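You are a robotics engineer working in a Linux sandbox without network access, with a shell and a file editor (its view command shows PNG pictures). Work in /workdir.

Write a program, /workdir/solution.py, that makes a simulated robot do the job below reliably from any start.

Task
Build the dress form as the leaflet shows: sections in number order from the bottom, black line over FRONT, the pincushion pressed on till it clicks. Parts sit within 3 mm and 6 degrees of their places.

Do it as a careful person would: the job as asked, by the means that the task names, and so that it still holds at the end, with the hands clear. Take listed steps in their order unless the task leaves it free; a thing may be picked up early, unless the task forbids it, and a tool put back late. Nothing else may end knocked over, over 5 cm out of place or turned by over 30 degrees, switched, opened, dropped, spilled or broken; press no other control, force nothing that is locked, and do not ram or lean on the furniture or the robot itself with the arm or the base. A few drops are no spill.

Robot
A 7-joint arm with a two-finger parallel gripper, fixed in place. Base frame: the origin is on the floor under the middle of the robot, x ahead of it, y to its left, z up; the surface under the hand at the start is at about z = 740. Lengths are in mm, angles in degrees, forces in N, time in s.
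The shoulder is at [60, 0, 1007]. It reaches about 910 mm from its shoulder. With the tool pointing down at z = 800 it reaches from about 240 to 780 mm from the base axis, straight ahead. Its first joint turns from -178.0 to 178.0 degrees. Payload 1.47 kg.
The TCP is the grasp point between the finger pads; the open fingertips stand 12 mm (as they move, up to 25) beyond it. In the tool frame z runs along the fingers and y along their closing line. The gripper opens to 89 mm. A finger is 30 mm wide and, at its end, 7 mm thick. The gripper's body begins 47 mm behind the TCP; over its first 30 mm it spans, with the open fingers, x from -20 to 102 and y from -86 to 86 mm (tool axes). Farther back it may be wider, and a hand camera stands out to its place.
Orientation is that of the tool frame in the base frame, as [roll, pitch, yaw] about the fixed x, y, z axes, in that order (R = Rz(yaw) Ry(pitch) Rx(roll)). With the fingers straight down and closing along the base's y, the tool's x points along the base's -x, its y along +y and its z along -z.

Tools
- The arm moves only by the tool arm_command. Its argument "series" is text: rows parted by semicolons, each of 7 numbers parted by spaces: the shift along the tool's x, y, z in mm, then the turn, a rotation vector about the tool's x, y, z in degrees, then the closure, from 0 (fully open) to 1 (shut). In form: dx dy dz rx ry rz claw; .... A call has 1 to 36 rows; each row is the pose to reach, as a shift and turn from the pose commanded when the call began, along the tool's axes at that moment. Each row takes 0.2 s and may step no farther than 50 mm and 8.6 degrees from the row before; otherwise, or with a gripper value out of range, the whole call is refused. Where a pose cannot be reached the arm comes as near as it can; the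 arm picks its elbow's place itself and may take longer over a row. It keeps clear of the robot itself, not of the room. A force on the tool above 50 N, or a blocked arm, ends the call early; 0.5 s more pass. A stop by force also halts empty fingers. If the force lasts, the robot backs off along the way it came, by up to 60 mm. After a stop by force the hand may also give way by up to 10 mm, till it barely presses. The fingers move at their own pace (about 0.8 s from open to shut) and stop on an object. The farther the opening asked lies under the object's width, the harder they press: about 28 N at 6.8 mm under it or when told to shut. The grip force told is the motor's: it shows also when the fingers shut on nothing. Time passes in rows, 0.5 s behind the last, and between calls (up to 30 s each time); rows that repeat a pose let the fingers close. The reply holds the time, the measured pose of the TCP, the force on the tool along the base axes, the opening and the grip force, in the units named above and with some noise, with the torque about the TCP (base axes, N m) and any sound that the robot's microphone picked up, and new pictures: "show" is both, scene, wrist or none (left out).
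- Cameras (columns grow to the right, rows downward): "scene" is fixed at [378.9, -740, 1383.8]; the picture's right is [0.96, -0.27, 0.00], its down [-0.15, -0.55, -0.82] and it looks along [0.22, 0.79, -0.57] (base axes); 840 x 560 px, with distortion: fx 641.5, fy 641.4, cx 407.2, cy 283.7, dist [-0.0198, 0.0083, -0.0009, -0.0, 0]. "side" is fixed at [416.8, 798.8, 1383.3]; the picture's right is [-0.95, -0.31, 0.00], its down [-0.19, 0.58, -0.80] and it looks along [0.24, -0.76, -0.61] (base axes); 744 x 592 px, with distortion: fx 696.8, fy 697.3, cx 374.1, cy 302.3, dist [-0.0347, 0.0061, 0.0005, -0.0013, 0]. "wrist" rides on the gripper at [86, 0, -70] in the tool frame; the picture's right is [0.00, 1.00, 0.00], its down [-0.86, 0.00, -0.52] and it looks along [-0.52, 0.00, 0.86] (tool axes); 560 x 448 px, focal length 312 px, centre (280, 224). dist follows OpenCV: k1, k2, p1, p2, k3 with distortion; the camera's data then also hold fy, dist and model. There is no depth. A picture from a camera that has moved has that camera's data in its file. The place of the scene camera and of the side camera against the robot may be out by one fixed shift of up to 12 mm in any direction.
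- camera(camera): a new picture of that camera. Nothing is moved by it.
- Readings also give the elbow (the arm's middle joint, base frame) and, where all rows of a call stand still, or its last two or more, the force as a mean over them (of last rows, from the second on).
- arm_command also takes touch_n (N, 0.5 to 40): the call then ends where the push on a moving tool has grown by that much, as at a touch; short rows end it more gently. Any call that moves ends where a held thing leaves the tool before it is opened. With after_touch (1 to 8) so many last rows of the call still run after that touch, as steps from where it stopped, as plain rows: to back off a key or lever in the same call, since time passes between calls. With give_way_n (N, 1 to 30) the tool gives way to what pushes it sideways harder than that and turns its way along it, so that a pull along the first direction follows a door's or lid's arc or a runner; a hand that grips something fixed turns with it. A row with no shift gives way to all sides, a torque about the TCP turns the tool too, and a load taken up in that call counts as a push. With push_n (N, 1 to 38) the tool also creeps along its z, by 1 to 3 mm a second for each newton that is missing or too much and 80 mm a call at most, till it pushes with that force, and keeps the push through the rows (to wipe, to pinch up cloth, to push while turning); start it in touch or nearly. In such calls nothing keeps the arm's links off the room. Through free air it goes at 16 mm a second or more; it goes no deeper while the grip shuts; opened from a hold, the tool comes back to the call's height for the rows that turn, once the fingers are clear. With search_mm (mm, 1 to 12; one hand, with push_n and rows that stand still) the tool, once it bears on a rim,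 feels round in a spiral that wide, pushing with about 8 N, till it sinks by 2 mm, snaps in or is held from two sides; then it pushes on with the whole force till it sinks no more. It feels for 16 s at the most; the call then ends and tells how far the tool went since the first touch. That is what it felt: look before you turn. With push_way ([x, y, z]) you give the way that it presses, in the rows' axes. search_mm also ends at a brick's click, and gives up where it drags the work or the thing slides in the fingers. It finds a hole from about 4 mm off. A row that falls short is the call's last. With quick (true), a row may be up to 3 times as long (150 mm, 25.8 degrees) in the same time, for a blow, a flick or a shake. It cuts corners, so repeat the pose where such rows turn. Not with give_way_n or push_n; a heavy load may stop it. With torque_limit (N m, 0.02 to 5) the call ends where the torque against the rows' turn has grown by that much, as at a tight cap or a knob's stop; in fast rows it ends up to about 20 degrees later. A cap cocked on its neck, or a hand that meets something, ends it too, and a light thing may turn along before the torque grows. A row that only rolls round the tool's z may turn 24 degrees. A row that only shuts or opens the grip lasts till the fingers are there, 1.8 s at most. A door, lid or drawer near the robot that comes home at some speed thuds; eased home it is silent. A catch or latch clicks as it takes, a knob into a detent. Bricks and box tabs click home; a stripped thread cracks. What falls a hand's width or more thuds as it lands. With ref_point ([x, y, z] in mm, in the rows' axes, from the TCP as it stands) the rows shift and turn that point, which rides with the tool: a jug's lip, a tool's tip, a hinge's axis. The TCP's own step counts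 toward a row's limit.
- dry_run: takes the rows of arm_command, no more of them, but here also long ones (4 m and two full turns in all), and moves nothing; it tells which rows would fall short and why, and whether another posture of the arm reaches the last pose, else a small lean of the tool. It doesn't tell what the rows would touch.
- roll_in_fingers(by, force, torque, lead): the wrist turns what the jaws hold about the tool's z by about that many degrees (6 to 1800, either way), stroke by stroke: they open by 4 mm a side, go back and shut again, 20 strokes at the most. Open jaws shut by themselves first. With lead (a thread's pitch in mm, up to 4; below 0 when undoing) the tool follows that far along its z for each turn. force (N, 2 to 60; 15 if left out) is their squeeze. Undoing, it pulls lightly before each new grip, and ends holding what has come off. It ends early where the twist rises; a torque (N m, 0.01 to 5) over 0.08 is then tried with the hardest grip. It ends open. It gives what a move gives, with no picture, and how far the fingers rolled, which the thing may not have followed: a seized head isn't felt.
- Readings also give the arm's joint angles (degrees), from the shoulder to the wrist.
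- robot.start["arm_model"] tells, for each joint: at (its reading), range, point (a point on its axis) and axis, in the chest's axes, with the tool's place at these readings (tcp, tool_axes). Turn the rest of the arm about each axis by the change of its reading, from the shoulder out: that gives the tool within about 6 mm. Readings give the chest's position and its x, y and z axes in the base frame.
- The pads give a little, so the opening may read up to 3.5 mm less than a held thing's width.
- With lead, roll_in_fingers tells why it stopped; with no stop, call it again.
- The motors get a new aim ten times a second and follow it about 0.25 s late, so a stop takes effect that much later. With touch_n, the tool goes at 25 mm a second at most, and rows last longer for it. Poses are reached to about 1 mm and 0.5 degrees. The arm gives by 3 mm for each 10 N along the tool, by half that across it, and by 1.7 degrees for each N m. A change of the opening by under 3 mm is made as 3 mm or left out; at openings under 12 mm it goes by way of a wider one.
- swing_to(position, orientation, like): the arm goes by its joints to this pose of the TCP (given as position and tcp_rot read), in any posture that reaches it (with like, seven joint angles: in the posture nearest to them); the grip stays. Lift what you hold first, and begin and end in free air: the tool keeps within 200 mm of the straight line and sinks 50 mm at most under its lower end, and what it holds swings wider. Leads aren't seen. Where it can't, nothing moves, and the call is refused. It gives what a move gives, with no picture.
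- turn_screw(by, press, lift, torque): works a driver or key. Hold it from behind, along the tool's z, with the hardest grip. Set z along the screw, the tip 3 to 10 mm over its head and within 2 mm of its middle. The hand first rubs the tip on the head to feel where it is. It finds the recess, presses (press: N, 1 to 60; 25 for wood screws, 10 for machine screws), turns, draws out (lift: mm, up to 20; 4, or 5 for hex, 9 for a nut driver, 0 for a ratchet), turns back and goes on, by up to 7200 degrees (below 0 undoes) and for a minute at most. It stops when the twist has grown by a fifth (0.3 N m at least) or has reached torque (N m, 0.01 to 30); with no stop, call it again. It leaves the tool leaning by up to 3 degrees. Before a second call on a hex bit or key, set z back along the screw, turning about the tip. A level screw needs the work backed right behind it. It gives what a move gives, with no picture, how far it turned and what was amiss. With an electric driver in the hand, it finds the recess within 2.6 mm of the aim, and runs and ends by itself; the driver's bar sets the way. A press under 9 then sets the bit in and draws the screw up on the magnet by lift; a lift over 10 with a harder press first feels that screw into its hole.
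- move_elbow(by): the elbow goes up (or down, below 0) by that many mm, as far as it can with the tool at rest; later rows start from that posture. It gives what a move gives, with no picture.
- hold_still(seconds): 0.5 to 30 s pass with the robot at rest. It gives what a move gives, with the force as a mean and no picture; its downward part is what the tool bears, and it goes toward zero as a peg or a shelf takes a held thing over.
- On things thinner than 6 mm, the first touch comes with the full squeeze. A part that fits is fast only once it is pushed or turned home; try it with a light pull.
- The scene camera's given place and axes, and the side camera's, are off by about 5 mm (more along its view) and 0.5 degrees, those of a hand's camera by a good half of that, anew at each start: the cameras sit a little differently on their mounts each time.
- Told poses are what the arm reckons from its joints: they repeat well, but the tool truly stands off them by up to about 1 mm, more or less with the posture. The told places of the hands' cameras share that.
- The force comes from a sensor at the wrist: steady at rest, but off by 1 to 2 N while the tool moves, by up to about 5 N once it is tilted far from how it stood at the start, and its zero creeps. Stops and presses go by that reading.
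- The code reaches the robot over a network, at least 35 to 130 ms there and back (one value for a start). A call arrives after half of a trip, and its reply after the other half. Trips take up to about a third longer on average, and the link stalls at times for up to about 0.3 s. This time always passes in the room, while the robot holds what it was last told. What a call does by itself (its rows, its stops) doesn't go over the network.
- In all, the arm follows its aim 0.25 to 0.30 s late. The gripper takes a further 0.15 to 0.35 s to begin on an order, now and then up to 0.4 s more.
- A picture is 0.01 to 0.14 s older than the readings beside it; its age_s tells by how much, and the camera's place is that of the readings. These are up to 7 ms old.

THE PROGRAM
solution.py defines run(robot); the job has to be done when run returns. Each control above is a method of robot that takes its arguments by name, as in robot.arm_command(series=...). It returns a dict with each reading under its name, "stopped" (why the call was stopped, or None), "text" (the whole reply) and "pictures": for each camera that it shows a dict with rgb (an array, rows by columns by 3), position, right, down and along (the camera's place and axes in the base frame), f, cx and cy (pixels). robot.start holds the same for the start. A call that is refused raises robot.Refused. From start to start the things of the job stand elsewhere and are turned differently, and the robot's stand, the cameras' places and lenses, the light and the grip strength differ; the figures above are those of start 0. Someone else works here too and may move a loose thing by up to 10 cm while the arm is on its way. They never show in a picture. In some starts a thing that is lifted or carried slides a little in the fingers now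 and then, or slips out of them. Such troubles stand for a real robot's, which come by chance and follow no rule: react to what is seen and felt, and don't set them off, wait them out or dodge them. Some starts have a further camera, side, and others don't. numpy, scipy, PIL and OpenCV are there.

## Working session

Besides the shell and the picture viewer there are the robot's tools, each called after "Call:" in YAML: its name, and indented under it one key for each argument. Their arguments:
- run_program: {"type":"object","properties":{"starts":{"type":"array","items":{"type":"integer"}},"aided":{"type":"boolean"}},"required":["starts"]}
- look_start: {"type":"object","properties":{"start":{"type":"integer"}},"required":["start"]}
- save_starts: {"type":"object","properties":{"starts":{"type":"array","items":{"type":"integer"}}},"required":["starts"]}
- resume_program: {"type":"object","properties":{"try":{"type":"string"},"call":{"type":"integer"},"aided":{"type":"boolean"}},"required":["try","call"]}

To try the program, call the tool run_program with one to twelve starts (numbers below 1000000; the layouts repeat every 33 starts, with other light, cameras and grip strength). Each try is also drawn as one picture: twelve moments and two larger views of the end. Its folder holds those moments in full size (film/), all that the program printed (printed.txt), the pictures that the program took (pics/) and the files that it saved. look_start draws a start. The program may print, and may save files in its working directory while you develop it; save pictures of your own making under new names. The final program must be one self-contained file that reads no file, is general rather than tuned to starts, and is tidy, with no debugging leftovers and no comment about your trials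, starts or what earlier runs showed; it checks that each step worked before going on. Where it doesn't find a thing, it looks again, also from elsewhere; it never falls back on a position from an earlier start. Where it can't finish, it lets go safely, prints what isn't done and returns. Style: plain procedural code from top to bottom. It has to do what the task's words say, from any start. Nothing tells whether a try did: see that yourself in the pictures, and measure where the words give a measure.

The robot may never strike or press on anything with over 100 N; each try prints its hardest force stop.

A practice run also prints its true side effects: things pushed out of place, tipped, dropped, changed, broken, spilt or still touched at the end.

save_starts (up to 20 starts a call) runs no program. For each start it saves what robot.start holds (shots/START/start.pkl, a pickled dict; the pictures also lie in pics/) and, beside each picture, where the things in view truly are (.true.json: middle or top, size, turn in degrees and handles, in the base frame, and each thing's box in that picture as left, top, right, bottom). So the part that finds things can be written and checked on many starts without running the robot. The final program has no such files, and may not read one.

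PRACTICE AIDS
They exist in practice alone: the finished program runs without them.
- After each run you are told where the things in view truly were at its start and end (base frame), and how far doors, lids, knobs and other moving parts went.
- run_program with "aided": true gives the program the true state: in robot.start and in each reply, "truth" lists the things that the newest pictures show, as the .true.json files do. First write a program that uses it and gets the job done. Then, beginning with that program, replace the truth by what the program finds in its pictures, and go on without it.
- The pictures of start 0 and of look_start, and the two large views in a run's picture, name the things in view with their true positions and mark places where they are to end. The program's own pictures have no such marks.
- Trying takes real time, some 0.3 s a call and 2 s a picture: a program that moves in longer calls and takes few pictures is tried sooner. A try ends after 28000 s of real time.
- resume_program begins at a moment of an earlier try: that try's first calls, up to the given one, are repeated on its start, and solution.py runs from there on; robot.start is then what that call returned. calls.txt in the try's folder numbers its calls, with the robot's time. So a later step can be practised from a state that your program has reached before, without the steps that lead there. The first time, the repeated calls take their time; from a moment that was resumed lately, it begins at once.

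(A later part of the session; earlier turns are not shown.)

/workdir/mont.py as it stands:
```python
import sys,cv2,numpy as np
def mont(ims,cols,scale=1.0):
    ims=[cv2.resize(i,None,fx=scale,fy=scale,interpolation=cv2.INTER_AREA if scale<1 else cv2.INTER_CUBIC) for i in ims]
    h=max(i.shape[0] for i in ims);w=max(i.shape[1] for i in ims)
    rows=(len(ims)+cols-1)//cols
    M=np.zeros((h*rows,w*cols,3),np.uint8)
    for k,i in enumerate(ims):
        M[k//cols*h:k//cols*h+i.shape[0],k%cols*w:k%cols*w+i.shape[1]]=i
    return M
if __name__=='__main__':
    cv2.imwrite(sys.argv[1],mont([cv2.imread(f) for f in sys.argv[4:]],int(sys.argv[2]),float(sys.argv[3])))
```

Call:
run_program:
  starts: [1]
  aided: true

```text
start 1: the program ran to its end; ended at 61 s after 49 calls; force stops 0; side effects: none; picture: runs/003_start1/film.png
truly, at the start (base frame, mm): iron form foot middle [504.0, -5.0, 755.0], turned -171.0 degrees; form post middle [758.0, -17.0, 774.0], turned 82.0 degrees; form plate middle [383.0, 121.0, 753.0], turned 179.0 degrees; seat section middle [588.0, -173.0, 751.0], turned -90.0 degrees; hip section middle [618.0, 236.0, 751.0], turned -92.0 degrees; haunch section middle [454.0, -291.0, 751.0], turned -106.0 degrees; belly section middle [595.0, 127.0, 751.0], turned -99.0 degrees; waist section middle [707.0, -91.0, 751.0], turned -121.0 degrees; midriff section middle [446.0, -114.0, 751.0], turned -90.0 degrees; rib section middle [612.0, 338.0, 751.0], turned -92.0 degrees; bust section middle [657.0, -327.0, 751.0], turned -95.0 degrees; chest section middle [473.0, 278.0, 751.0], turned 161.0 degrees; shoulder section middle [691.0, 94.0, 751.0], turned -71.0 degrees; form neck middle [793.0, -327.0, 759.0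], turned -179.0 degrees; neck ring middle [630.0, -79.0, 744.0], turned 154.0 degrees; red pincushion middle [680.0, -9.0, 754.0], turned -171.0 degrees
truly, at the end (base frame, mm): iron form foot middle [504.0, -5.0, 755.0], turned -171.0 degrees; form post middle [758.0, -17.0, 774.0], turned 82.0 degrees; form plate middle [383.0, 121.0, 753.0], turned 179.0 degrees; seat section middle [588.0, -173.0, 751.0], turned -90.0 degrees; hip section middle [618.0, 236.0, 751.0], turned -92.0 degrees; haunch section middle [454.0, -291.0, 751.0], turned -106.0 degrees; belly section middle [595.0, 127.0, 751.0], turned -99.0 degrees; waist section middle [707.0, -91.0, 751.0], turned -121.0 degrees; midriff section middle [446.0, -114.0, 751.0], turned -90.0 degrees; rib section middle [612.0, 338.0, 751.0], turned -92.0 degrees; bust section middle [657.0, -327.0, 751.0], turned -95.0 degrees; chest section middle [473.0, 278.0, 751.0], turned 161.0 degrees; shoulder section middle [691.0, 94.0, 751.0], turned -71.0 degrees; form neck middle [793.0, -327.0, 759.0], turned -179.0 degrees; neck ring middle [630.0, -79.0, 744.0], turned 154.0 degrees; red pincushion middle [680.0, -9.0, 754.0], turned -171.0 degrees
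t: 3.2
position: [599.5, -0.7, 1019.9]
tcp_rot: [179.9, 0.1, -180.0]
force: [0.1, 0.1, 0.3]
moment: [-0.02, 0.01, 0.0]
gripper_width: 88.7
finger_force: 0.0
joint angles: [25.3, 13.5, -29.0, 93.2, 6.9, 74.9, 175.2]
elbow: [173.0, 24.9, 1280.9]
joints allow a turn about the tool's z of: [0.0, -350.0]
chest position: [0.1, -0.2, 1007.1]
chest axes: [[1.0, 0.0, 0.0], [0.0, 1.0, 0.0], [0.0, 0.0, 1.0]]
over [599.5, -0.7, 1019.9] [179.9, 0.1, -180.0] [25.3, 13.5, -29.0, 93.2, 6.9, 74.9, 175.2] [ 600.    0. 1020.]
taken dict_keys(['stopped', 'text', 'taken', 'truth', 'pictures'])
leaf [719.5, 0.5, 1000.7] [180.0, 24.9, 180.0] [23.3, 20.6, -26.9, 96.1, 14.1, 40.9, 171.2] [ 720.    0. 1000.]
leaf [829.9, 120.3, 949.3] [-179.9, 24.8, -179.9] [30.7, 56.8, -43.8, 53.8, 37.8, 55.9, 175.4] [830. 120. 950.]
leaf [829.7, 30.1, 949.2] [180.0, 24.9, 180.0] [24.9, 53.2, -42.2, 59.8, 39.4, 53.5, 165.9] [830.  30. 950.]
leaf [830.0, -59.5, 950.1] [180.0, 24.9, 180.0] [15.9, 53.2, -40.0, 58.3, 40.9, 54.7, 158.1] [830. -60. 950.]
leaf [790.0, 118.9, 880.9] [-179.8, 24.9, 179.9] [39.5, 51.4, -43.1, 77.2, 40.6, 40.5, 169.7] [790. 120. 880.]
leaf [790.1, 31.5, 879.5] [180.0, 24.9, -179.9] [31.9, 48.6, -40.8, 80.7, 42.9, 39.2, 159.4] [790.  30. 880.]
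leaf [789.8, -55.8, 879.4] [179.9, 24.8, -179.8] [22.5, 47.9, -38.5, 80.0, 45.0, 40.4, 150.1] [790. -60. 880.]
iron form foot [503.6, -5.4, 795.0] [-179.9, -0.1, 179.5] [54.6, 21.2, -54.8, 132.7, 28.4, 38.3, 159.2] [504.  -5. 795.]
form post [758.5, -16.5, 833.7] [-180.0, 0.2, 178.8] [16.9, 62.9, -40.7, 51.7, 36.9, 75.5, 166.2] [758. -17. 833.]
form plate [383.1, 121.6, 791.9] [-179.9, -0.1, -162.5] [120.4, 19.0, -95.1, 152.4, 34.7, 34.5, 157.8] [383. 121. 791.]
seat section [588.4, -173.0, 788.4] [179.8, 0.0, 163.7] [26.6, 44.3, -52.4, 105.0, 43.8, 53.5, 150.4] [ 588. -173.  788.]
shoulder section [690.7, 94.5, 788.5] [180.0, 0.0, -172.2] [39.2, 54.3, -44.5, 80.8, 40.5, 61.4, 159.4] [691.  94. 788.]
form neck [753.1, -166.8, 802.7] [-179.9, -0.2, 169.2] [0.4, 70.4, -39.4, 41.0, 37.6, 77.2, 165.9] [ 793. -327.  803.]
neck ring [544.3, 44.5, 773.6] [-179.9, 0.0, -175.6] [54.5, 32.8, -50.3, 122.6, 38.6, 41.9, 154.0] [630. -79. 774.]
red pincushion [579.1, 122.3, 791.3] [-179.9, -0.2, -169.5] [57.3, 37.5, -48.7, 111.2, 37.3, 48.7, 158.0] [680.  -9. 792.]
```

```bash
cd /workdir; ls runs/003_start1 runs/003_start1/pics; cat runs/003_start1/calls.txt | cut -c1-200 | tail -30; python3 mont.py v/a.png 3 1.2 $(ls runs/003_start1/pics/*wrist.png | sed -n 4,9p);  python3 mont.py v/b.png 3 1.2 $(ls runs/003_start1/pics/*wrist.png | sed -n '2,3p;10,15p')
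```

```text
runs/003_start1:
calls.txt
film
film.png
log.pkl
pics
printed.txt
solution.py

runs/003_start1/pics:
000_scene.json
000_scene.png
000_side.json
000_side.png
000_wrist.json
000_wrist.png
002_wrist.json
002_wrist.png
005_wrist.json
005_wrist.png
007_wrist.json
007_wrist.png
009_wrist.json
009_wrist.png
012_wrist.json
012_wrist.png
014_wrist.json
014_wrist.png
016_wrist.json
016_wrist.png
019_wrist.json
019_wrist.png
024_wrist.json
024_wrist.png
028_wrist.json
028_wrist.png
033_wrist.json
033_wrist.png
038_wrist.json
038_wrist.png
044_wrist.json
044_wrist.png
048_wrist.json
048_wrist.png
054_wrist.json
054_wrist.png
058_wrist.json
058_wrist.png
20 22.9 s camera
21 24.2 s arm_command
22 26.2 s arm_command
23 27.3 s arm_command
24 27.4 s camera
25 28.5 s arm_command
26 31.8 s arm_command
27 33.0 s arm_command
28 33.1 s camera
29 34.4 s arm_command
30 36.9 s arm_command
31 38.3 s arm_command
32 38.4 s camera
33 39.7 s arm_command
34 42.7 s arm_command
35 44.8 s arm_command
36 44.9 s camera
37 46.1 s arm_command
38 48.5 s arm_command
39 49.7 s arm_command
40 49.9 s camera
41 50.9 s arm_command
42 54.1 s arm_command
43 56.1 s arm_command
44 56.3 s camera
45 57.5 s arm_command
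46 58.8 s arm_command
47 60.0 s arm_command
48 60.2 s camera
49 61.4 s arm_command
```

View /workdir/v/a.png

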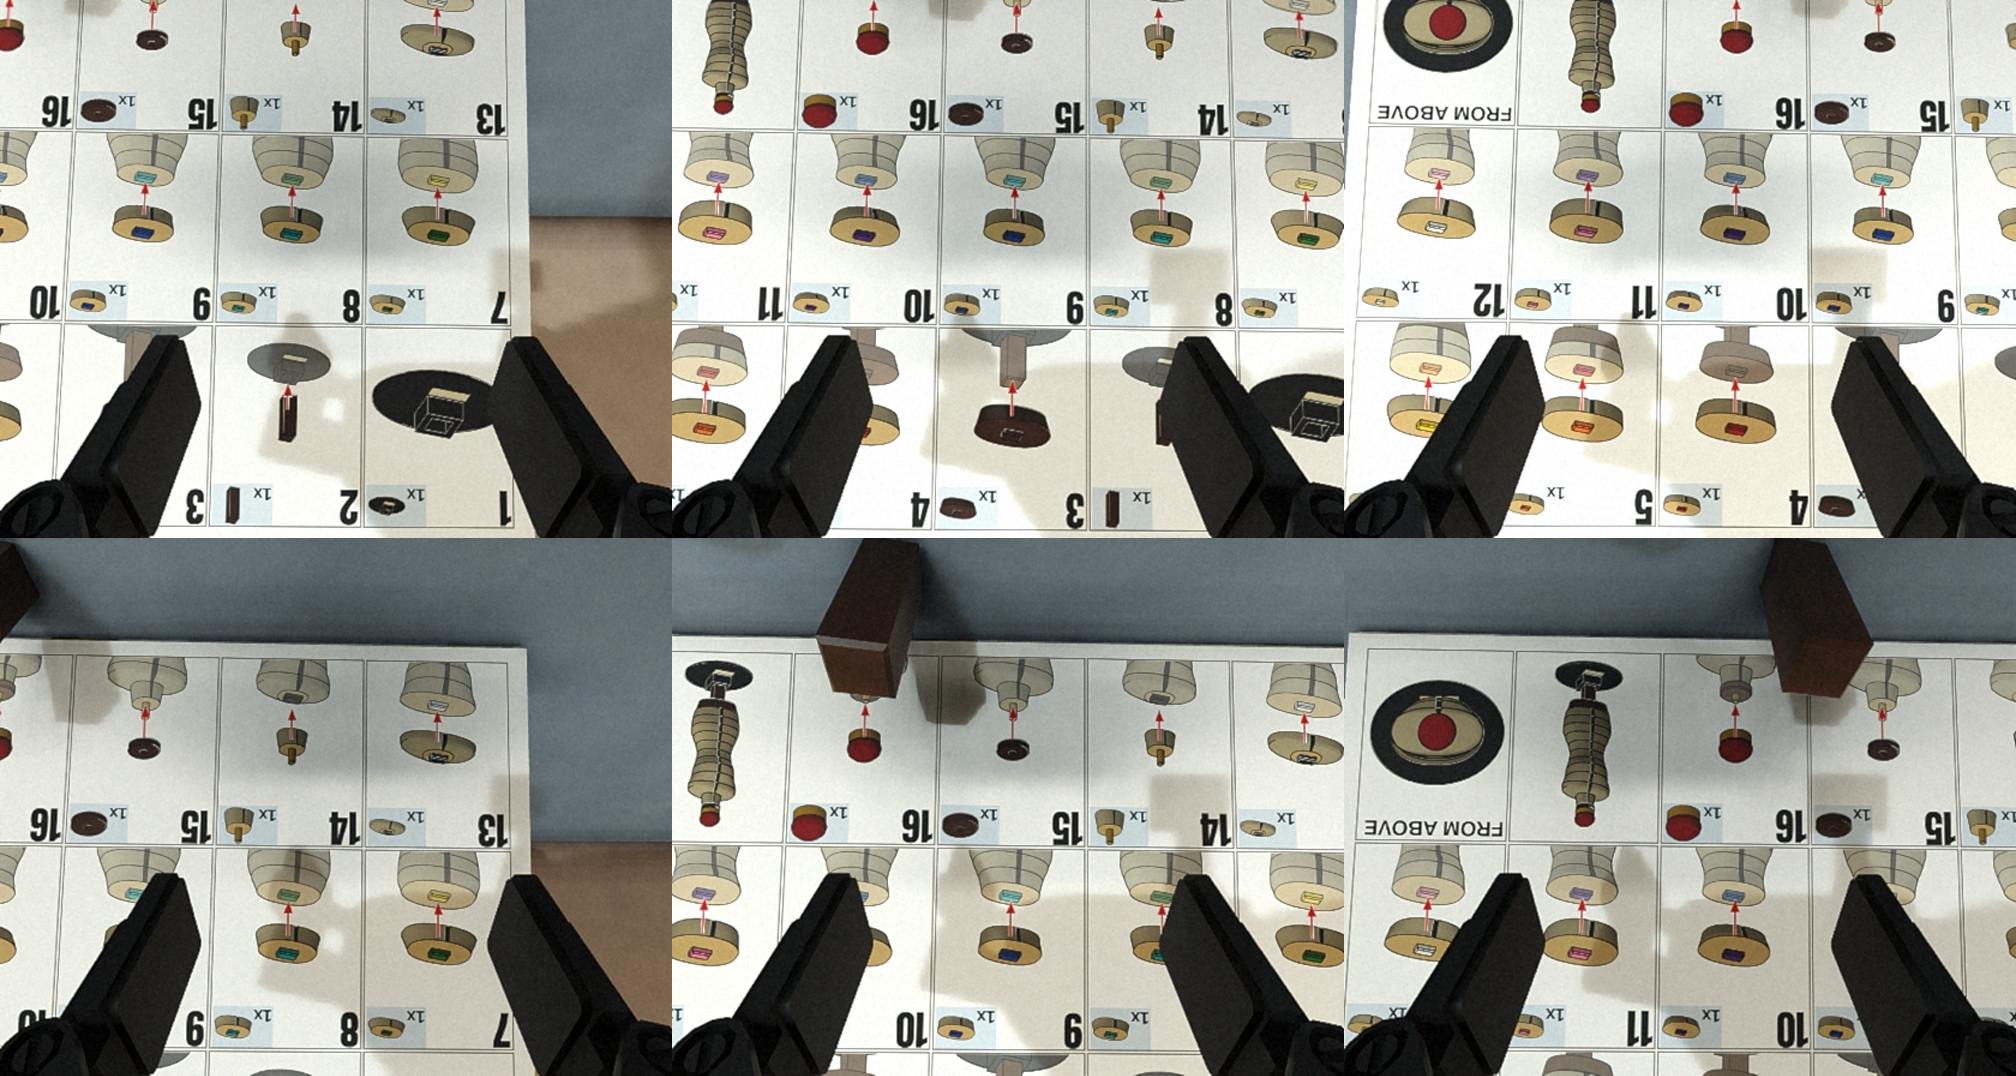

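View /workdir/v/b.png

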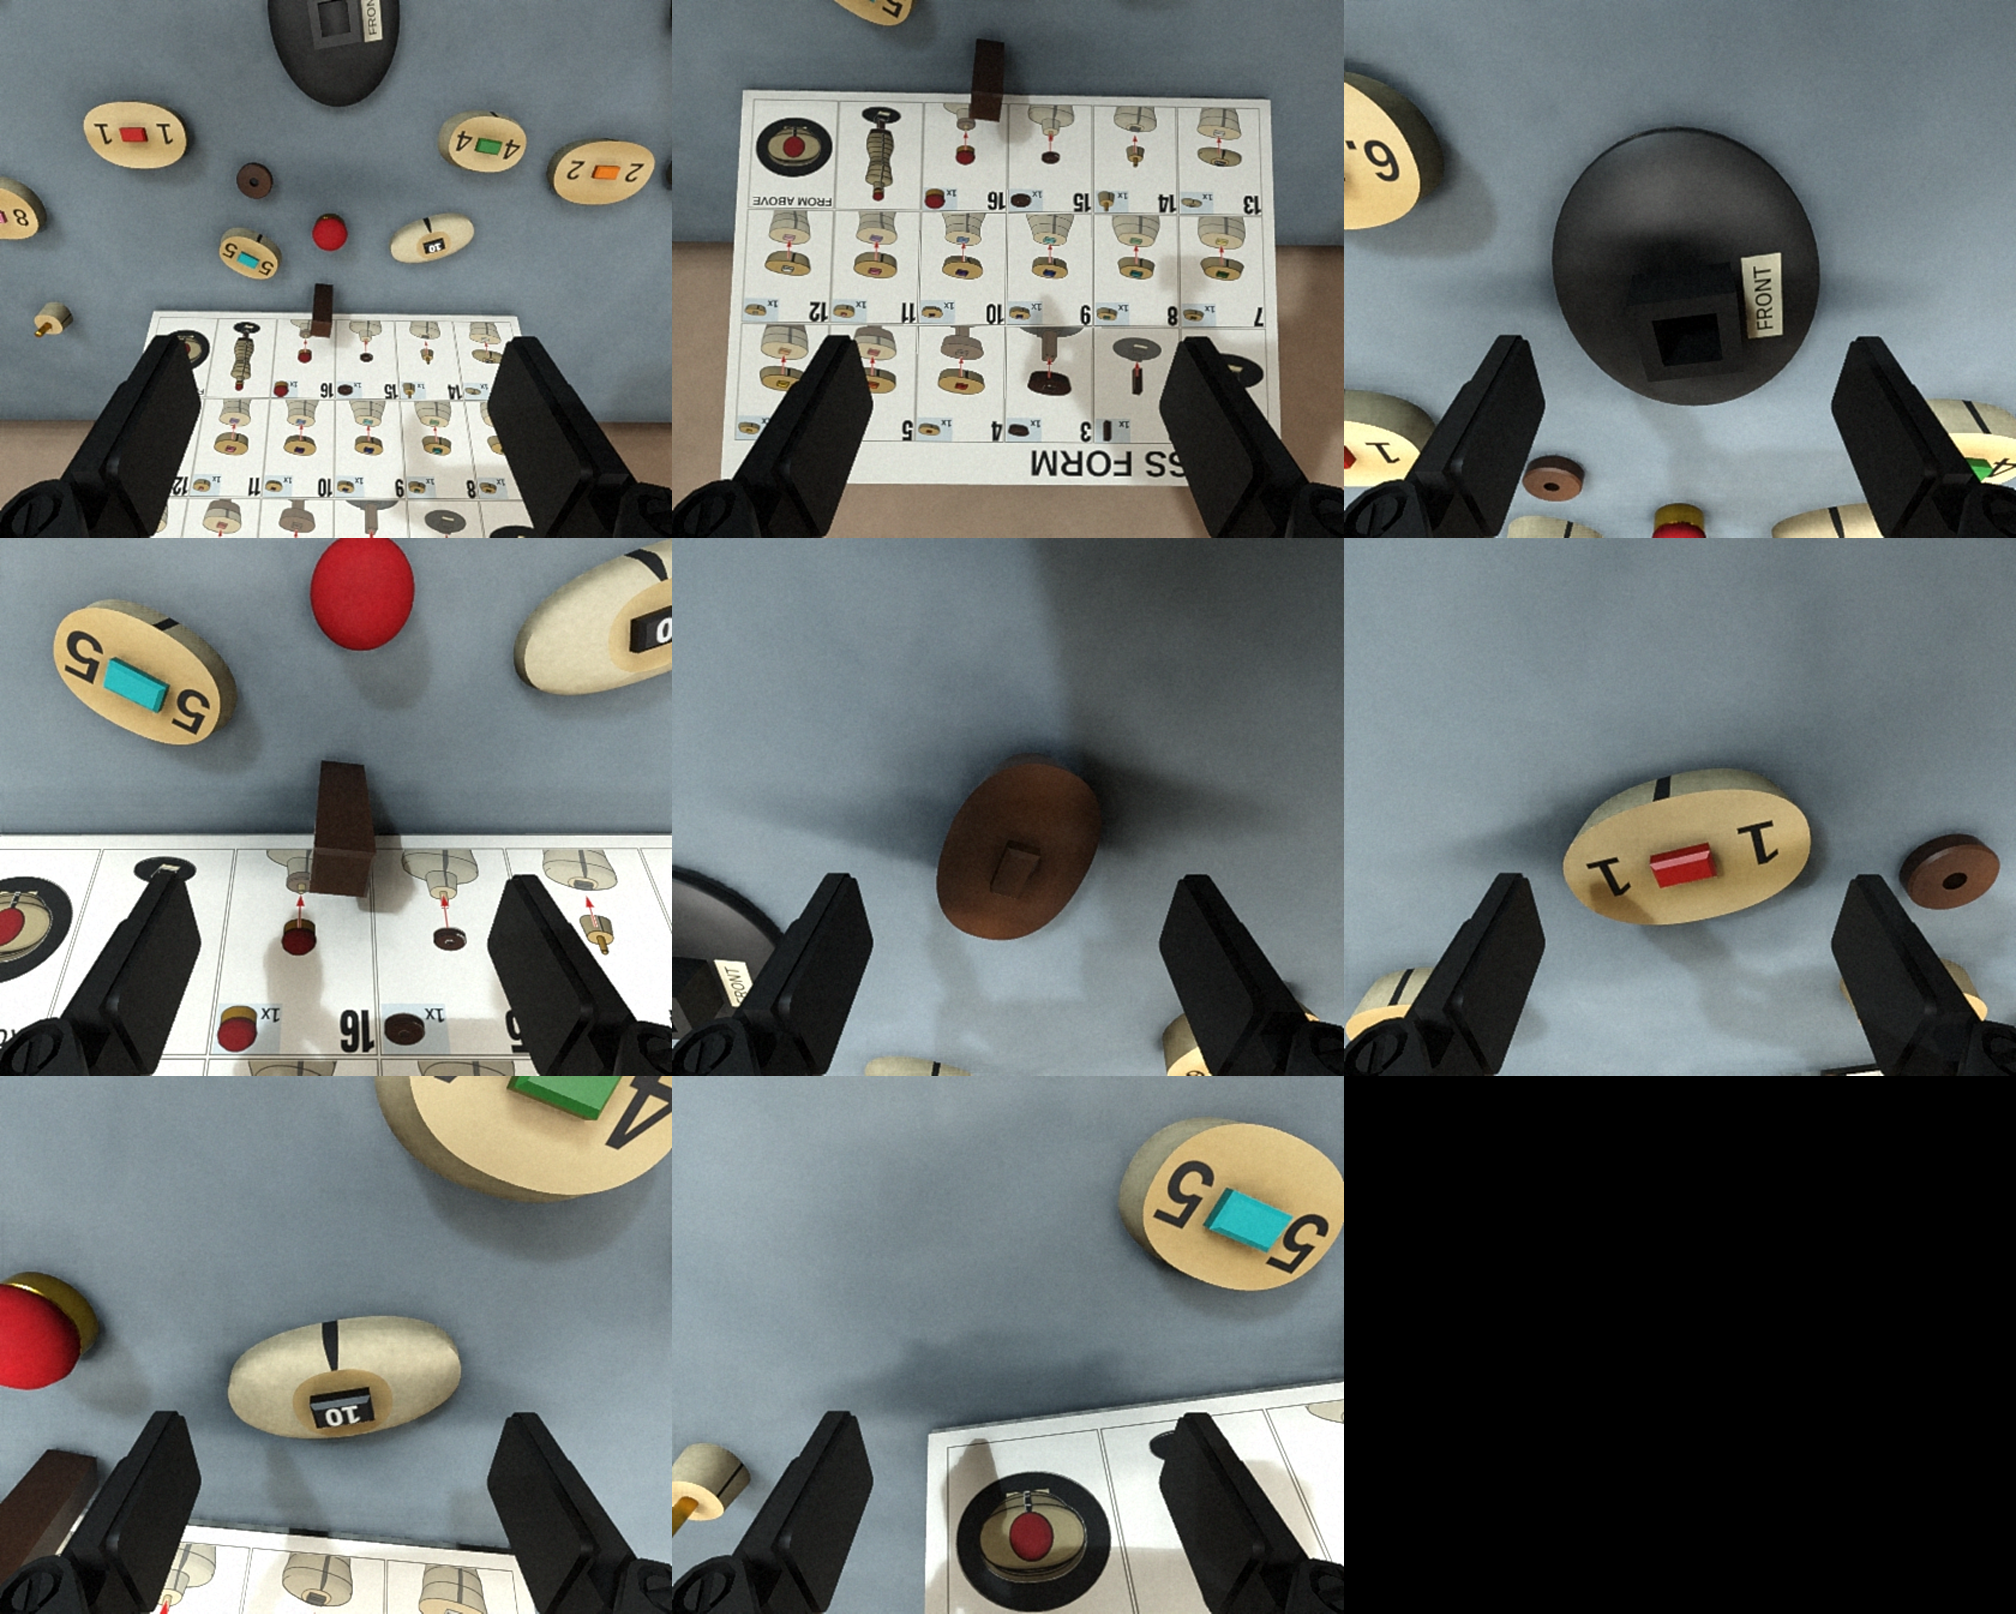

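```bash
cd /workdir; cat > base.py <<'E'
import numpy as np, pickle
from scipy.spatial.transform import Rotation as Rot
def rv(v): return Rot.from_rotvec(v,degrees=True).as_matrix()
def rz(a): return rv([0,0,a])
def pose(r):
    return np.array(r['position'],float), Rot.from_euler('xyz',r['tcp_rot'],degrees=True).as_matrix()
def down(yaw,lean=0,toward=0):
    # yaw: direction of tool x (camera side); lean tips the fingers toward the bearing 'toward'
    t=np.radians(toward)
    return rv(lean*np.array([np.sin(t),-np.cos(t),0]))@rz(yaw)@np.diag([1.,-1,-1])
def wrap(a): return (a+180)%360-180
class Kin:
    def __init__(s,st):
        m=st['arm_model']; C=np.array(st['chest axes']).T; c=np.array(st['chest position'])
        s.q0=np.array(m['at']); s.P=np.array(m['point'])@C.T+c; s.A=np.array(m['axis'])@C.T; s.A/=np.linalg.norm(s.A,axis=1)[:,None]
        s.tcp=C@m['tcp']+c; s.R=Rot.from_matrix(C@np.array(m['tool_axes']).T).as_matrix(); s.lim=np.array(m['range'])
    def fk(s,q):
        R=np.eye(3);t=np.zeros(3);P=[];A=[]
        Rs=rv(s.A*(np.asarray(q)-s.q0)[:,None])
        for i in range(7):
            P.append(R@s.P[i]+t);A.append(R@s.A[i])
            t=t+R@(s.P[i]-Rs[i]@s.P[i]);R=R@Rs[i]
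        return R@s.tcp+t,R@s.R,np.array(P),np.array(A)
    def ik(s,p,R,q=None):
        if q is None:
            b=np.degrees(np.arctan2(p[1],p[0]-60)); yaw=np.degrees(np.arctan2(R[1,0],R[0,0]))
            q=np.array([b,20,0,100,0,60,wrap(b-yaw)])
        q=np.array(q,float); idx=[0,1,3,4,5,6]
        for _ in range(60):
            t,Q,P,A=s.fk(q)
            e=np.r_[p-t,200*Rot.from_matrix(R@Q.T).as_rotvec()]
            if np.linalg.norm(e)<0.1: return q
            J=np.vstack([np.cross(A,t-P).T,200*A.T])[:,idx]
            d=np.degrees(np.linalg.solve(J.T@J+25*np.eye(6),J.T@e))
            q[idx]+=d*min(1,20/np.abs(d).max())
        return None
class Arm:
    def __init__(s,robot):
        s.robot=robot; s.r=robot.start; s.claw=0.0; s.k=Kin(robot.start)
    def go(s,p,R=None,claw=None,step=40,turn=8,hold=0,**kw):
        p=np.array(p,float)
        if claw is not None: s.claw=claw
        while True:
            p0,R0=pose(s.r)
            R=R0 if R is None else R
            d=R0.T@(p-p0); w=Rot.from_matrix(R0.T@R).as_rotvec(degrees=True)
            n=max(1,int(np.ceil(max(np.linalg.norm(d)/step,np.linalg.norm(w)/turn))))
            m=min(n,36-hold)
            rows=[np.r_[d*k/n,w*k/n,s.claw] for k in list(range(1,m+1))+[m]*hold]
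            s.r=s.robot.arm_command(series='; '.join(' '.join('%.3f'%v for v in r) for r in rows),**(kw if m==n else {}))
            if s.r['stopped']:
                print('STOP',s.r['stopped']); return s.r
            if m==n: return s.r
    def swing(s,p,R):
        q=s.k.ik(np.array(p,float),R)
        s.r=s.robot.swing_to(position=[float(v) for v in p],orientation=[float(v) for v in Rot.from_matrix(R).as_euler('xyz',degrees=True)],like=[float(v) for v in q])
        return s.r
E
cat > t1.py <<'E'
from base import *
st=pickle.load(open('shots/1/start.pkl','rb'));k=Kin(st)
for s in range(6):
    s2=pickle.load(open(f'shots/{s}/start.pkl','rb'))
    t,R,P,A=k.fk(s2['joint angles']); print(np.round(t-s2['position'],1),np.round(P[3]-s2['elbow'],1))
print(np.round(k.fk(np.zeros(7))[2],1),np.round(k.fk(np.zeros(7))[3],2),k.fk(np.zeros(7))[:2])
for lean in (0,10,20,30,40,50,60):
  out=[]
  for z in (752,800,900,1000,1100,1150):
    best=0
    for x in range(500,1000,5):
        q=k.ik(np.array([x,0,z]),down(0,lean,0))
        if q is None: break
        best=(x,int(q[3]))
    out.append(best)
  print(lean,out)
for x,z in((300,760),(400,760),(500,760),(600,760),(700,760),(750,760),(770,760),(400,1100),(600,1100)):
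    q=k.ik(np.array([x,0,z]),down(0)); print(x,z,np.round(q),np.round(k.fk(q)[2][[2,3,4,6]][:,[0,2]]).tolist())
E
python3 t1.py
```

```text
[ 0.5 -0.8 -0.4] [ 0.2  0.2 -0. ]
[ 0.2 -0.1  0. ] [ 0.3 -0.   0.3]
[ 0.  -0.2  0.3] [ 0.  -0.7  0.2]
[0.4 0.2 0.4] [ 0.5 -0.4 -0.3]
[ 0.3 -0.2  0.5] [0.3 0.1 0. ]
[ 0.1 -0.9  0.4] [-0.4  0.4 -0.2]
[[ 6.0100e+01 -2.0000e-01  1.0071e+03]
 [ 6.0100e+01 -2.0000e-01  1.0071e+03]
 [ 6.0100e+01 -2.0000e-01  1.3001e+03]
 [ 1.1260e+02 -2.0000e-01  1.3001e+03]
 [ 3.5000e+01 -2.0000e-01  1.6426e+03]
 [ 3.5000e+01 -2.0000e-01  1.6426e+03]
 [-4.1000e+01 -2.0000e-01  1.7396e+03]] [[ 0.  0.  1.]
 [-0.  1.  0.]
 [-0.  0.  1.]
 [ 0.  1. -0.]
 [-0.  0.  1.]
 [ 0.  1. -0.]
 [-0.  0.  1.]] (array([-4.09419603e+01, -1.92146593e-01,  1.88940283e+03]), array([[-9.99999985e-01,  1.07686299e-04, -1.34663153e-04],
       [-1.07699866e-04, -9.99999989e-01,  1.00742074e-04],
       [-1.34652303e-04,  1.00756576e-04,  9.99999986e-01]]))
0 [(780, 36), (780, 35), (765, 36), (735, 35), (685, 34), (650, 35)]
10 [(825, 29), (825, 30), (815, 23), (785, 32), (740, 27), (705, 34)]
20 [(860, 33), (860, 36), (855, 32), (830, 34), (790, 31), (760, 33)]
30 [(890, 34), (895, 32), (890, 36), (875, 28), (840, 23), (810, 35)]
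40 [(915, 27), (920, 32), (925, 23), (910, 31), (880, 32), (860, 28)]
50 [(925, 34), (935, 33), (945, 31), (940, 25), (915, 32), (895, 36)]
60 [(925, 36), (940, 34), (955, 35), (955, 35), (940, 33), (925, 35)]
300 760 [  0. -15.   0. 175.  -0.  19.   0.] [[-14.0, 1291.0], [37.0, 1304.0], [224.0, 1007.0], [300.0, 910.0]]
400 760 [  0.   3.   0. 156.  -0.  21.   0.] [[74.0, 1300.0], [127.0, 1297.0], [324.0, 1007.0], [400.0, 910.0]]
500 760 [  0.  17.   0. 135.  -0.  28.   0.] [[144.0, 1288.0], [195.0, 1273.0], [424.0, 1007.0], [500.0, 910.0]]
600 760 [  0.  31.   0. 112.   0.  37.   0.] [[210.0, 1259.0], [255.0, 1232.0], [524.0, 1007.0], [600.0, 910.0]]
700 760 [ 0. 47.  0. 82.  0. 50.  0.] [[276.0, 1205.0], [311.0, 1167.0], [624.0, 1007.0], [700.0, 910.0]]
750 760 [ 0. 59.  0. 61.  0. 60.  0.] [[312.0, 1157.0], [339.0, 1112.0], [674.0, 1007.0], [750.0, 910.0]]
770 760 [ 0. 66.  0. 48.  0. 66.  0.] [[329.0, 1124.0], [350.0, 1076.0], [694.0, 1007.0], [770.0, 910.0]]
400 1100 [  0. -26.   0. 120.  -0.  86.   0.] [[-70.0, 1270.0], [-23.0, 1293.0], [324.0, 1347.0], [400.0, 1250.0]]
600 1100 [ 0. 13.  0. 78.  0. 88.  0.] [[128.0, 1292.0], [179.0, 1280.0], [524.0, 1347.0], [600.0, 1250.0]]
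```

```bash
cd /workdir; cat > ex2.py <<'E'
def run(robot):
    a=Arm(robot)
    T={t['name']:t for t in robot.start['truth']}
    log=[]
    def shot(tag):
        r=robot.camera(camera='wrist'); log.append((tag,a.r['position'],a.r['tcp_rot'],r['pictures']['wrist']))
    def rep(tag,p,R):
        p1,R1=pose(a.r); print(tag,np.round(p1-p,1),np.round(Rot.from_matrix(R1@R.T).as_rotvec(degrees=True),2),a.r['joint angles'],a.r['force'])
    p=np.array([500,0,1000.]);R=down(0)
    a.swing(p,R); print(a.r['text']); rep('swing',p,R)
    a.r=robot.hold_still(seconds=1); rep('hold',p,R)
    for i in range(3):
        a.go(p,R,hold=1); rep('corr',p,R)
    for d in (0.5,0.5,0.5,-0.3,-0.3,10,-10):
        p=p+[d,d,d]; a.go(p,R,hold=1); rep('step',p,R)
    for n,t in T.items():
        c=np.array(t['centre']); b=np.degrees(np.arctan2(c[1],c[0]-60)); r=np.hypot(c[0]-60,c[1])
        for dy,lean in ((-135,0),(-60,0),(20,0),(100,0),(160,0)):
            p=np.r_[c[:2],835.]
            R=down(b+dy,lean,b)
            while a.k.ik(p+[8*np.cos(np.radians(b)),8*np.sin(np.radians(b)),0],R) is None:
                lean+=5; R=down(b+dy,lean,b); p=np.r_[c[:2],760]-R[:,2]*85
            if lean>0 and abs(dy)>110: continue
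            p0,R0=pose(a.r)
            q=a.k.ik(p,R)
            if abs(q[6]-a.r['joint angles'][6])>150:
                a.go(p0+[-30,0,60]); a.go([p[0]-50,p[1],900],down(b)); 
            a.go(p,R,hold=1); rep(n+' %d'%lean,p,R); shot(n)
    pickle.dump((log,T),open('log.pkl','wb'))
E
cat base.py ex2.py > solution.py
```

```text
(no output)
```

Call:
run_program:
  starts: [1]
  aided: true

```text
start 1: the program ran to its end; ended at 328 s after 220 calls; force stops 0; side effects: none; picture: runs/004_start1/film.png
truly, at the start (base frame, mm): iron form foot middle [504.0, -5.0, 755.0], turned -171.0 degrees; form post middle [758.0, -17.0, 774.0], turned 82.0 degrees; form plate middle [383.0, 121.0, 753.0], turned 179.0 degrees; seat section middle [588.0, -173.0, 751.0], turned -90.0 degrees; hip section middle [618.0, 236.0, 751.0], turned -92.0 degrees; haunch section middle [454.0, -291.0, 751.0], turned -106.0 degrees; belly section middle [595.0, 127.0, 751.0], turned -99.0 degrees; waist section middle [707.0, -91.0, 751.0], turned -121.0 degrees; midriff section middle [446.0, -114.0, 751.0], turned -90.0 degrees; rib section middle [612.0, 338.0, 751.0], turned -92.0 degrees; bust section middle [657.0, -327.0, 751.0], turned -95.0 degrees; chest section middle [473.0, 278.0, 751.0], turned 161.0 degrees; shoulder section middle [691.0, 94.0, 751.0], turned -71.0 degrees; form neck middle [793.0, -327.0, 759.0], turned -179.0 degrees; neck ring middle [630.0, -79.0, 744.0], turned 154.0 degrees; red pincushion middle [680.0, -9.0, 754.0], turned -171.0 degrees
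truly, at the end (base frame, mm): iron form foot middle [504.0, -5.0, 755.0], turned -171.0 degrees; form post middle [758.0, -17.0, 774.0], turned 82.0 degrees; form plate middle [383.0, 121.0, 753.0], turned 179.0 degrees; seat section middle [588.0, -173.0, 751.0], turned -90.0 degrees; hip section middle [618.0, 236.0, 751.0], turned -92.0 degrees; haunch section middle [454.0, -291.0, 751.0], turned -106.0 degrees; belly section middle [595.0, 127.0, 751.0], turned -99.0 degrees; waist section middle [707.0, -91.0, 751.0], turned -121.0 degrees; midriff section middle [446.0, -114.0, 751.0], turned -90.0 degrees; rib section middle [612.0, 338.0, 751.0], turned -92.0 degrees; bust section middle [657.0, -327.0, 751.0], turned -95.0 degrees; chest section middle [473.0, 278.0, 751.0], turned 161.0 degrees; shoulder section middle [691.0, 94.0, 751.0], turned -71.0 degrees; form neck middle [793.0, -327.0, 759.0], turned -179.0 degrees; neck ring middle [630.0, -79.0, 744.0], turned 154.0 degrees; red pincushion middle [680.0, -9.0, 754.0], turned -171.0 degrees
 [144.8, -72.8, -88.6, 114.6, -73.7, 84.1, 24.7] [-0.1, 0.3, 0.6]
chest section 0 [-0.2 -0.6  0.2] [ 0.07  0.07 -0.25] [145.0, -79.2, -85.1, 114.4, -78.0, 89.8, -53.8] [0.0, 0.2, 0.6]
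chest section 0 [ 0.3 -0.4 -0.7] [-0.19 -0.05  0.15] [145.6, -82.2, -83.6, 114.2, -80.3, 92.8, -113.7] [0.0, -0.1, 0.2]
shoulder section 0 [-182.2  124.2   60.5] [ 0.14  0.04 15.73] [146.2, -99.8, -63.3, 110.1, -90.4, 118.2, -175.3] [-0.1, 0.3, 0.4]
shoulder section 0 [-205.7  118.7  116.7] [-2.000e-02  1.000e-01 -5.527e+01] [153.9, -104.2, -49.4, 109.7, -91.2, 132.6, -175.4] [-0.2, 0.2, 0.2]
shoulder section 0 [-228.2  114.1  172.6] [-8.0000e-02 -1.0000e-01 -1.3047e+02] [160.7, -102.3, -39.4, 107.0, -88.4, 141.7, -175.4] [-0.1, 0.3, 0.4]
shoulder section 0 [-0.4  0.3  0.3] [-0.06  0.19  0.23] [148.6, -98.7, -66.7, 76.3, -104.7, 110.2, -68.2] [-0.1, 0.4, 0.4]
shoulder section 0 [-0.5 -0.3 -0.9] [-0.    0.    0.03] [147.5, -96.7, -69.8, 76.6, -101.7, 107.8, -127.5] [0.1, 0.3, 0.5]
form neck 20 [-91.9 306.9  55.9] [ 17.88  11.69 -64.95] [134.3, -87.1, -72.4, 79.9, -90.0, 107.7, -175.6] [-0.2, 0.2, 0.6]
form neck 20 [-121.   302.3  115. ] [  26.42   -2.5  -142.32] [131.1, -82.2, -68.6, 82.9, -84.2, 111.9, -175.2] [0.0, 0.4, 0.4]
form neck 20 [1.5 0.3 1.1] [-0.18  0.07  0.23] [127.9, -93.7, -73.8, 53.1, -110.9, 82.2, -77.1] [0.3, 0.2, 0.2]
neck ring 0 [0.3 0.1 0.1] [-0.2   0.1  -0.21] [120.8, -101.1, -69.1, 95.2, -100.1, 111.7, 175.1] [-0.2, 0.4, 0.4]
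neck ring 0 [-0.1 -0.2 -0.6] [ 0.13 -0.05  0.29] [119.5, -98.4, -71.8, 95.2, -97.0, 108.6, 99.8] [0.0, 0.0, 0.4]
neck ring 0 [ 0.2  0.4 -0.2] [ 0.06  0.22 -0.01] [119.4, -96.8, -73.2, 94.8, -95.5, 107.4, 20.2] [-0.2, 0.2, 0.3]
neck ring 0 [0.  0.  0.6] [-0.1  -0.   -0.01] [118.7, -94.8, -74.9, 95.1, -93.7, 105.5, -59.5] [-0.2, 0.3, 0.4]
neck ring 0 [ 0.  -0.1  0. ] [ 0.09 -0.05 -0.01] [118.4, -94.7, -75.2, 95.2, -93.4, 105.0, -119.6] [0.0, 0.3, 0.6]
red pincushion 0 [ 0.2 -0.3  0.8] [-0.08 -0.35 -0.37] [132.5, -89.6, -79.1, 82.5, -91.4, 100.6, 171.0] [0.0, 0.4, 0.4]
red pincushion 0 [ 0.7  0.  -0.2] [-0.05  0.09  0.23] [132.8, -89.3, -79.4, 81.8, -90.9, 100.6, 95.2] [0.1, 0.2, 0.3]
red pincushion 0 [ 0.  -0.1 -0.1] [-0.06 -0.13  0.03] [132.5, -88.7, -80.2, 82.2, -90.1, 99.9, 15.6] [-0.1, 0.4, 0.4]
red pincushion 0 [-0.3  0.3  0. ] [ 0.21 -0.07  0.03] [132.5, -89.1, -79.7, 82.2, -90.4, 100.2, -64.4] [-0.1, 0.2, 0.6]
red pincushion 0 [-0.3  0.   0. ] [ 0.13  0.06 -0.17] [132.4, -88.1, -80.8, 82.0, -89.2, 99.4, -124.4] [0.0, 0.5, 0.5]
```

```bash
cd /workdir; head -75 runs/004_start1/printed.txt
```

```text
t: 3.7
position: [499.8, -0.0, 999.7]
tcp_rot: [180.0, 0.1, 0.3]
force: [0.0, -0.3, 0.2]
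moment: [0.04, -0.01, 0.0]
gripper_width: 88.7
finger_force: 0.1
joint angles: [-1.5, -6.7, 1.4, 118.9, 0.2, 67.9, -0.5]
elbow: [78.0, 0.8, 1304.1]
chest position: [0.1, -0.2, 1007.1]
chest axes: [[1.0, 0.0, 0.0], [0.0, 1.0, 0.0], [0.0, 0.0, 1.0]]
swing [-0.2 -0.  -0.3] [-0.   0.1  0.3] [-1.5, -6.7, 1.4, 118.9, 0.2, 67.9, -0.5] [0.0, -0.3, 0.2]
hold [ 0.  -0.  -0.1] [0.1 0.1 0.1] [-1.5, -6.7, 1.4, 118.8, 0.2, 68.0, -0.3] [0.1, -0.4, 0.0]
corr [ 0.  -0.  -0.1] [0.1 0.1 0.1] [-1.5, -6.7, 1.4, 118.8, 0.2, 68.0, -0.3] [0.1, -0.2, 0.1]
corr [-0.1  0.2 -0.2] [-0.3 -0.2 -0.4] [-1.4, -7.0, 1.5, 119.2, -0.1, 67.5, 0.5] [0.1, -0.3, 0.3]
corr [ 0.  -0.  -0.1] [0.1 0.1 0.1] [-1.5, -6.7, 1.4, 118.8, 0.2, 68.0, -0.3] [0.2, -0.3, -0.1]
step [-0.4 -0.5  0.6] [0.1 0.1 0.1] [-1.5, -6.7, 1.4, 118.7, 0.2, 68.1, -0.3] [0.2, -0.3, 0.2]
step [ 0.6  0.6 -0.3] [-0.3 -0.2  0.1] [-1.3, -6.7, 1.6, 118.8, -0.1, 67.7, 0.2] [-0.2, 0.1, 0.0]
step [0.1 0.1 0.3] [0.1 0.1 0.1] [-1.4, -6.5, 1.5, 118.3, 0.2, 68.3, -0.1] [-0.2, 0.1, 0.4]
step [-0.3 -0.5 -0.1] [0.1 0.1 0.1] [-1.4, -6.6, 1.4, 118.6, 0.2, 68.1, -0.2] [0.0, 0.1, 0.2]
step [ 0.  -0.2  0.2] [ 0.1  0.1 -0.4] [-1.4, -6.6, 1.5, 118.6, 0.2, 68.1, 0.3] [0.0, 0.1, 0.4]
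step [ 0.5  0.2 -0.6] [-0.3 -0.3  0.1] [-0.8, -5.1, 2.3, 115.5, -0.1, 69.4, 1.4] [-0.1, -0.4, 0.1]
step [-0.8  0.5  0.7] [0.1 0.1 0.1] [-1.4, -6.8, 1.5, 118.6, 0.3, 68.2, -0.1] [0.0, -0.3, 0.4]
iron form foot 0 [ 0.2 -0.5 -0.9] [ 0.14 -0.   -0.15] [-2.5, 6.9, 1.8, 132.8, -0.1, 40.3, 135.1] [0.1, -0.1, 0.5]
iron form foot 0 [0.7 0.4 0.7] [ 0.05 -0.09  0.25] [-6.8, 6.8, 6.2, 132.6, -1.1, 40.6, 60.6] [0.0, -0.1, 0.0]
iron form foot 0 [-0.2  0.4  0.2] [ 0.03 -0.09 -0.15] [-11.5, 6.8, 10.9, 132.8, -2.0, 40.4, -18.4] [-0.1, -0.2, 0.3]
iron form foot 0 [-0.4  0.2 -0.1] [ 0.1   0.02 -0.05] [-16.4, 6.9, 15.8, 132.8, -2.8, 40.5, -97.9] [0.0, -0.2, 0.6]
iron form foot 0 [ 0.2 -0.7 -0.4] [-0.28  0.11  0.15] [-20.2, 7.3, 19.6, 132.5, -4.2, 40.7, -157.0] [0.4, -0.1, 0.1]
form post 0 [ 0.9 -1.4  0.5] [-0.01 -0.28 -0.11] [7.8, 58.0, -19.2, 52.9, 17.2, 71.2, 128.2] [0.2, -0.1, 0.4]
form post 0 [-0.4  0.3 -0.5] [ 0.06 -0.31 -0.  ] [2.2, 56.3, -7.1, 54.1, 6.3, 69.7, 57.4] [0.0, 0.0, 0.2]
form post 0 [-0.3 -0.3  0.7] [-0.09 -0.03  0.2 ] [-4.3, 56.6, 5.9, 53.2, -5.4, 70.4, -18.0] [0.1, 0.0, 0.2]
form post 0 [-0.1  0.   0.1] [-0.11  0.08 -0.4 ] [-10.1, 58.2, 18.3, 52.2, -16.4, 71.8, -93.2] [0.1, -0.1, 0.5]
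form post 0 [ 0.8  0.4 -1.2] [0.18 0.47 0.3 ] [-13.7, 60.6, 27.2, 50.2, -24.2, 74.1, -151.3] [0.1, -0.3, 0.5]
form plate 0 [ 0.3  0.9 -0.1] [-0.09  0.04  0.16] [-50.3, -31.6, 73.0, 150.0, 41.8, 48.7, 103.7] [0.2, 0.0, 0.7]
form plate 0 [-0.6 -0.5  0.8] [-0.14 -0.01 -0.14] [-37.4, -20.2, 60.0, 151.7, 26.5, 41.9, 40.3] [0.3, -0.3, 0.5]
form plate 0 [ 0.   0.4 -0.4] [-0.   -0.    0.16] [-23.1, -14.5, 45.2, 152.3, 16.4, 39.2, -32.4] [0.2, 0.0, 0.4]
form plate 0 [0.2 0.  0.1] [ 0.05 -0.09 -0.04] [-12.6, -12.7, 34.2, 152.6, 11.5, 38.4, -108.6] [0.4, -0.2, 0.5]
form plate 0 [-0.4 -0.2  0.2] [-0.1  -0.   -0.04] [-3.2, -11.7, 24.6, 152.7, 7.7, 38.3, -165.7] [0.1, 0.0, 0.5]
seat section 0 [-160.8  180.7   59.9] [-0.07  0.08 29.84] [111.7, -115.4, -55.3, 135.7, -84.7, 131.9, -175.3] [0.1, -0.2, 0.6]
seat section 0 [-182.3  170.2  117.5] [ -0.3    0.04 -38.36] [121.3, -115.6, -40.8, 132.0, -76.9, 143.1, -175.5] [0.0, 0.0, 0.5]
seat section 0 [-198.   156.   167.3] [-7.5000e-01  2.0000e-02 -1.0996e+02] [133.2, -114.2, -26.6, 125.6, -69.9, 154.9, -175.2] [0.2, -0.2, 0.3]
seat section 0 [ 0.8 -0.2  0.5] [-0.21 -0.07  0.14] [105.8, -97.4, -73.3, 100.2, -94.8, 107.7, -57.8] [0.2, 0.0, 0.6]
seat section 0 [ 0.1 -0.2  0.1] [ 0.22 -0.05 -0.16] [105.3, -96.4, -74.2, 100.2, -93.5, 106.5, -117.6] [0.2, -0.1, 0.4]
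hip section 0 [-1.   0.9  0.2] [ 0.11 -0.26  0.37] [152.6, -82.2, -86.7, 87.1, -82.6, 93.4, 171.8] [0.2, -0.3, 0.8]
hip section 0 [0.6 0.1 0.7] [0.32 0.26 0.17] [153.0, -83.8, -85.2, 86.1, -83.7, 95.0, 96.6] [0.3, 0.0, 0.2]
hip section 0 [-0.2 -0.4 -0.6] [-0.   -0.   -0.23] [152.9, -85.0, -84.0, 86.6, -85.3, 96.2, 17.3] [0.2, 0.0, 0.3]
hip section 0 [0.2 0.3 0.2] [-0.28 -0.3   0.07] [153.2, -85.5, -83.5, 86.6, -86.3, 96.9, -62.7] [0.1, 0.1, 0.7]
hip section 0 [-0.1  0.3 -0.1] [ 0.2   0.01 -0.03] [153.2, -86.4, -82.6, 86.4, -86.8, 97.5, -122.8] [0.3, -0.1, 0.5]
haunch section 0 [15.6 82.4 14.2] [ 0.44  0.31 10.15] [83.5, -99.4, -71.8, 121.0, -88.3, 110.5, -175.3] [0.8, 0.3, 0.3]
haunch section 0 [-14.4  81.2  74.4] [ 3.000e-02  3.800e-01 -6.305e+01] [85.6, -103.6, -59.2, 122.0, -85.2, 123.3, -175.2] [0.3, -0.3, 0.3]
haunch section 0 [-45.1  80.9 132.2] [  -0.79    0.2  -137.95] [103.8, -115.5, -34.3, 119.9, -89.7, 150.0, -175.2] [-0.1, -0.1, 0.2]
haunch section 0 [-0.3 -0.2 -0.6] [0.04 0.09 0.05] [76.4, -95.8, -75.9, 115.7, -89.0, 105.2, -52.1] [0.2, 0.0, 0.4]
haunch section 0 [0.5 0.5 0. ] [ 0.14 -0.03  0.15] [76.5, -96.1, -75.6, 115.7, -89.1, 105.5, -112.1] [0.2, 0.0, 0.3]
belly section 0 [-0.5  1.3 -0.4] [0.02 0.22 0.25] [134.0, -63.9, -98.6, 102.8, -65.6, 76.9, 173.2] [0.2, -0.3, 0.4]
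belly section 0 [ 0.   0.2 -0.1] [ 0.06 -0.36  0.25] [132.8, -70.6, -93.4, 102.8, -72.0, 82.3, 100.4] [0.2, 0.0, 0.2]
belly section 0 [-0.2 -0.3  1. ] [-0.08 -0.05 -0.05] [132.9, -75.8, -89.6, 102.2, -76.1, 87.4, 21.5] [0.4, 0.0, 0.3]
belly section 0 [ 0.1  0.  -0.7] [ 0.17 -0.14 -0.35] [132.9, -79.6, -87.1, 102.1, -79.2, 90.4, -57.7] [0.2, 0.2, 0.6]
belly section 0 [0.5 0.1 0.5] [0.12 0.19 0.45] [133.5, -82.6, -84.8, 101.6, -81.4, 93.6, -118.1] [0.3, 0.1, 0.4]
waist section 0 [-113.9  152.6   60.8] [0.01 0.14 9.61] [130.7, -94.8, -66.4, 101.2, -90.2, 114.2, -175.7] [0.4, 0.1, 0.5]
waist section 0 [-141.9  149.4  118.9] [-3.100e-01  5.000e-02 -6.279e+01] [130.9, -92.1, -59.4, 102.3, -85.2, 120.6, -175.4] [0.3, 0.3, 0.3]
waist section 0 [-168.7  144.2  174.8] [  -0.33   -0.21 -139.19] [138.4, -96.6, -44.7, 101.1, -88.1, 136.0, -175.3] [-0.1, 0.2, 0.3]
waist section 0 [-0.8  0.  -1.1] [0.09 0.4  0.01] [137.3, -101.5, -60.3, 70.7, -112.0, 113.4, -71.5] [0.1, 0.3, 0.4]
waist section 0 [ 0.6  0.3 -0.2] [-0.09  0.05 -0.19] [136.1, -99.1, -64.2, 70.7, -108.2, 110.8, -130.5] [0.3, 0.2, 0.2]
midriff section 0 [-0.2 -0.8  0. ] [-0.04 -0.14  0.05] [75.2, -45.1, -88.1, 137.1, -55.1, 59.8, 174.9] [0.3, 0.1, 0.4]
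midriff section 0 [0.6 0.6 0.3] [0.1  0.02 0.15] [76.4, -55.2, -86.4, 136.0, -62.1, 67.9, 104.3] [0.3, 0.4, 0.5]
midriff section 0 [ 0.1  0.1 -0.1] [ 0.09  0.11 -0.25] [77.8, -67.3, -83.9, 135.1, -69.4, 78.2, 28.6] [0.3, 0.2, 0.6]
midriff section 0 [-0.8 -0.1 -0.1] [-0.1   0.01  0.05] [78.9, -76.0, -81.7, 134.8, -74.4, 85.9, -49.4] [0.3, 0.2, 0.5]
midriff section 0 [ 0.7 -0.6 -0.2] [ 0.06  0.08 -0.15] [80.0, -81.1, -80.5, 134.2, -76.9, 90.6, -108.4] [-0.1, 0.3, 0.3]
rib section 0 [-1.2  0.7  1.1] [0.22 0.05 0.32] [175.4, -59.3, -120.1, 75.2, -50.7, 73.2, 159.3] [0.1, 0.2, 0.3]
rib section 0 [ 0.3 -0.1 -0.2] [ 0.13 -0.18 -0.08] [172.6, -64.8, -111.8, 74.5, -59.3, 77.7, 87.4] [0.0, 0.4, 0.3]
rib section 0 [-0.2  0.6 -0.2] [-0.14 -0.02 -0.18] [171.4, -69.6, -105.0, 73.6, -66.1, 82.4, 9.3] [0.1, 0.4, 0.3]
rib section 0 [ 0.5 -0.2 -0.4] [-0.13  0.15  0.02] [170.7, -73.3, -100.0, 72.9, -71.0, 85.9, -70.1] [0.0, 0.1, 0.5]
rib section 0 [ 0.1 -0.2  0.5] [ 0.14 -0.18  0.12] [169.9, -75.4, -97.0, 73.5, -74.1, 87.5, -129.4] [0.1, 0.2, 0.2]
bust section 0 [-65.  444.7  58.2] [ 0.17  0.11 35.11] [136.2, -91.0, -69.9, 99.4, -87.5, 110.0, -175.5] [0.3, -0.5, 0.4]
bust section 0 [-93.9 432.6 116.3] [ 3.000e-02  1.000e-01 -3.739e+01] [138.6, -95.7, -56.6, 101.4, -89.1, 123.8, -175.3] [0.3, 0.3, 0.7]
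```

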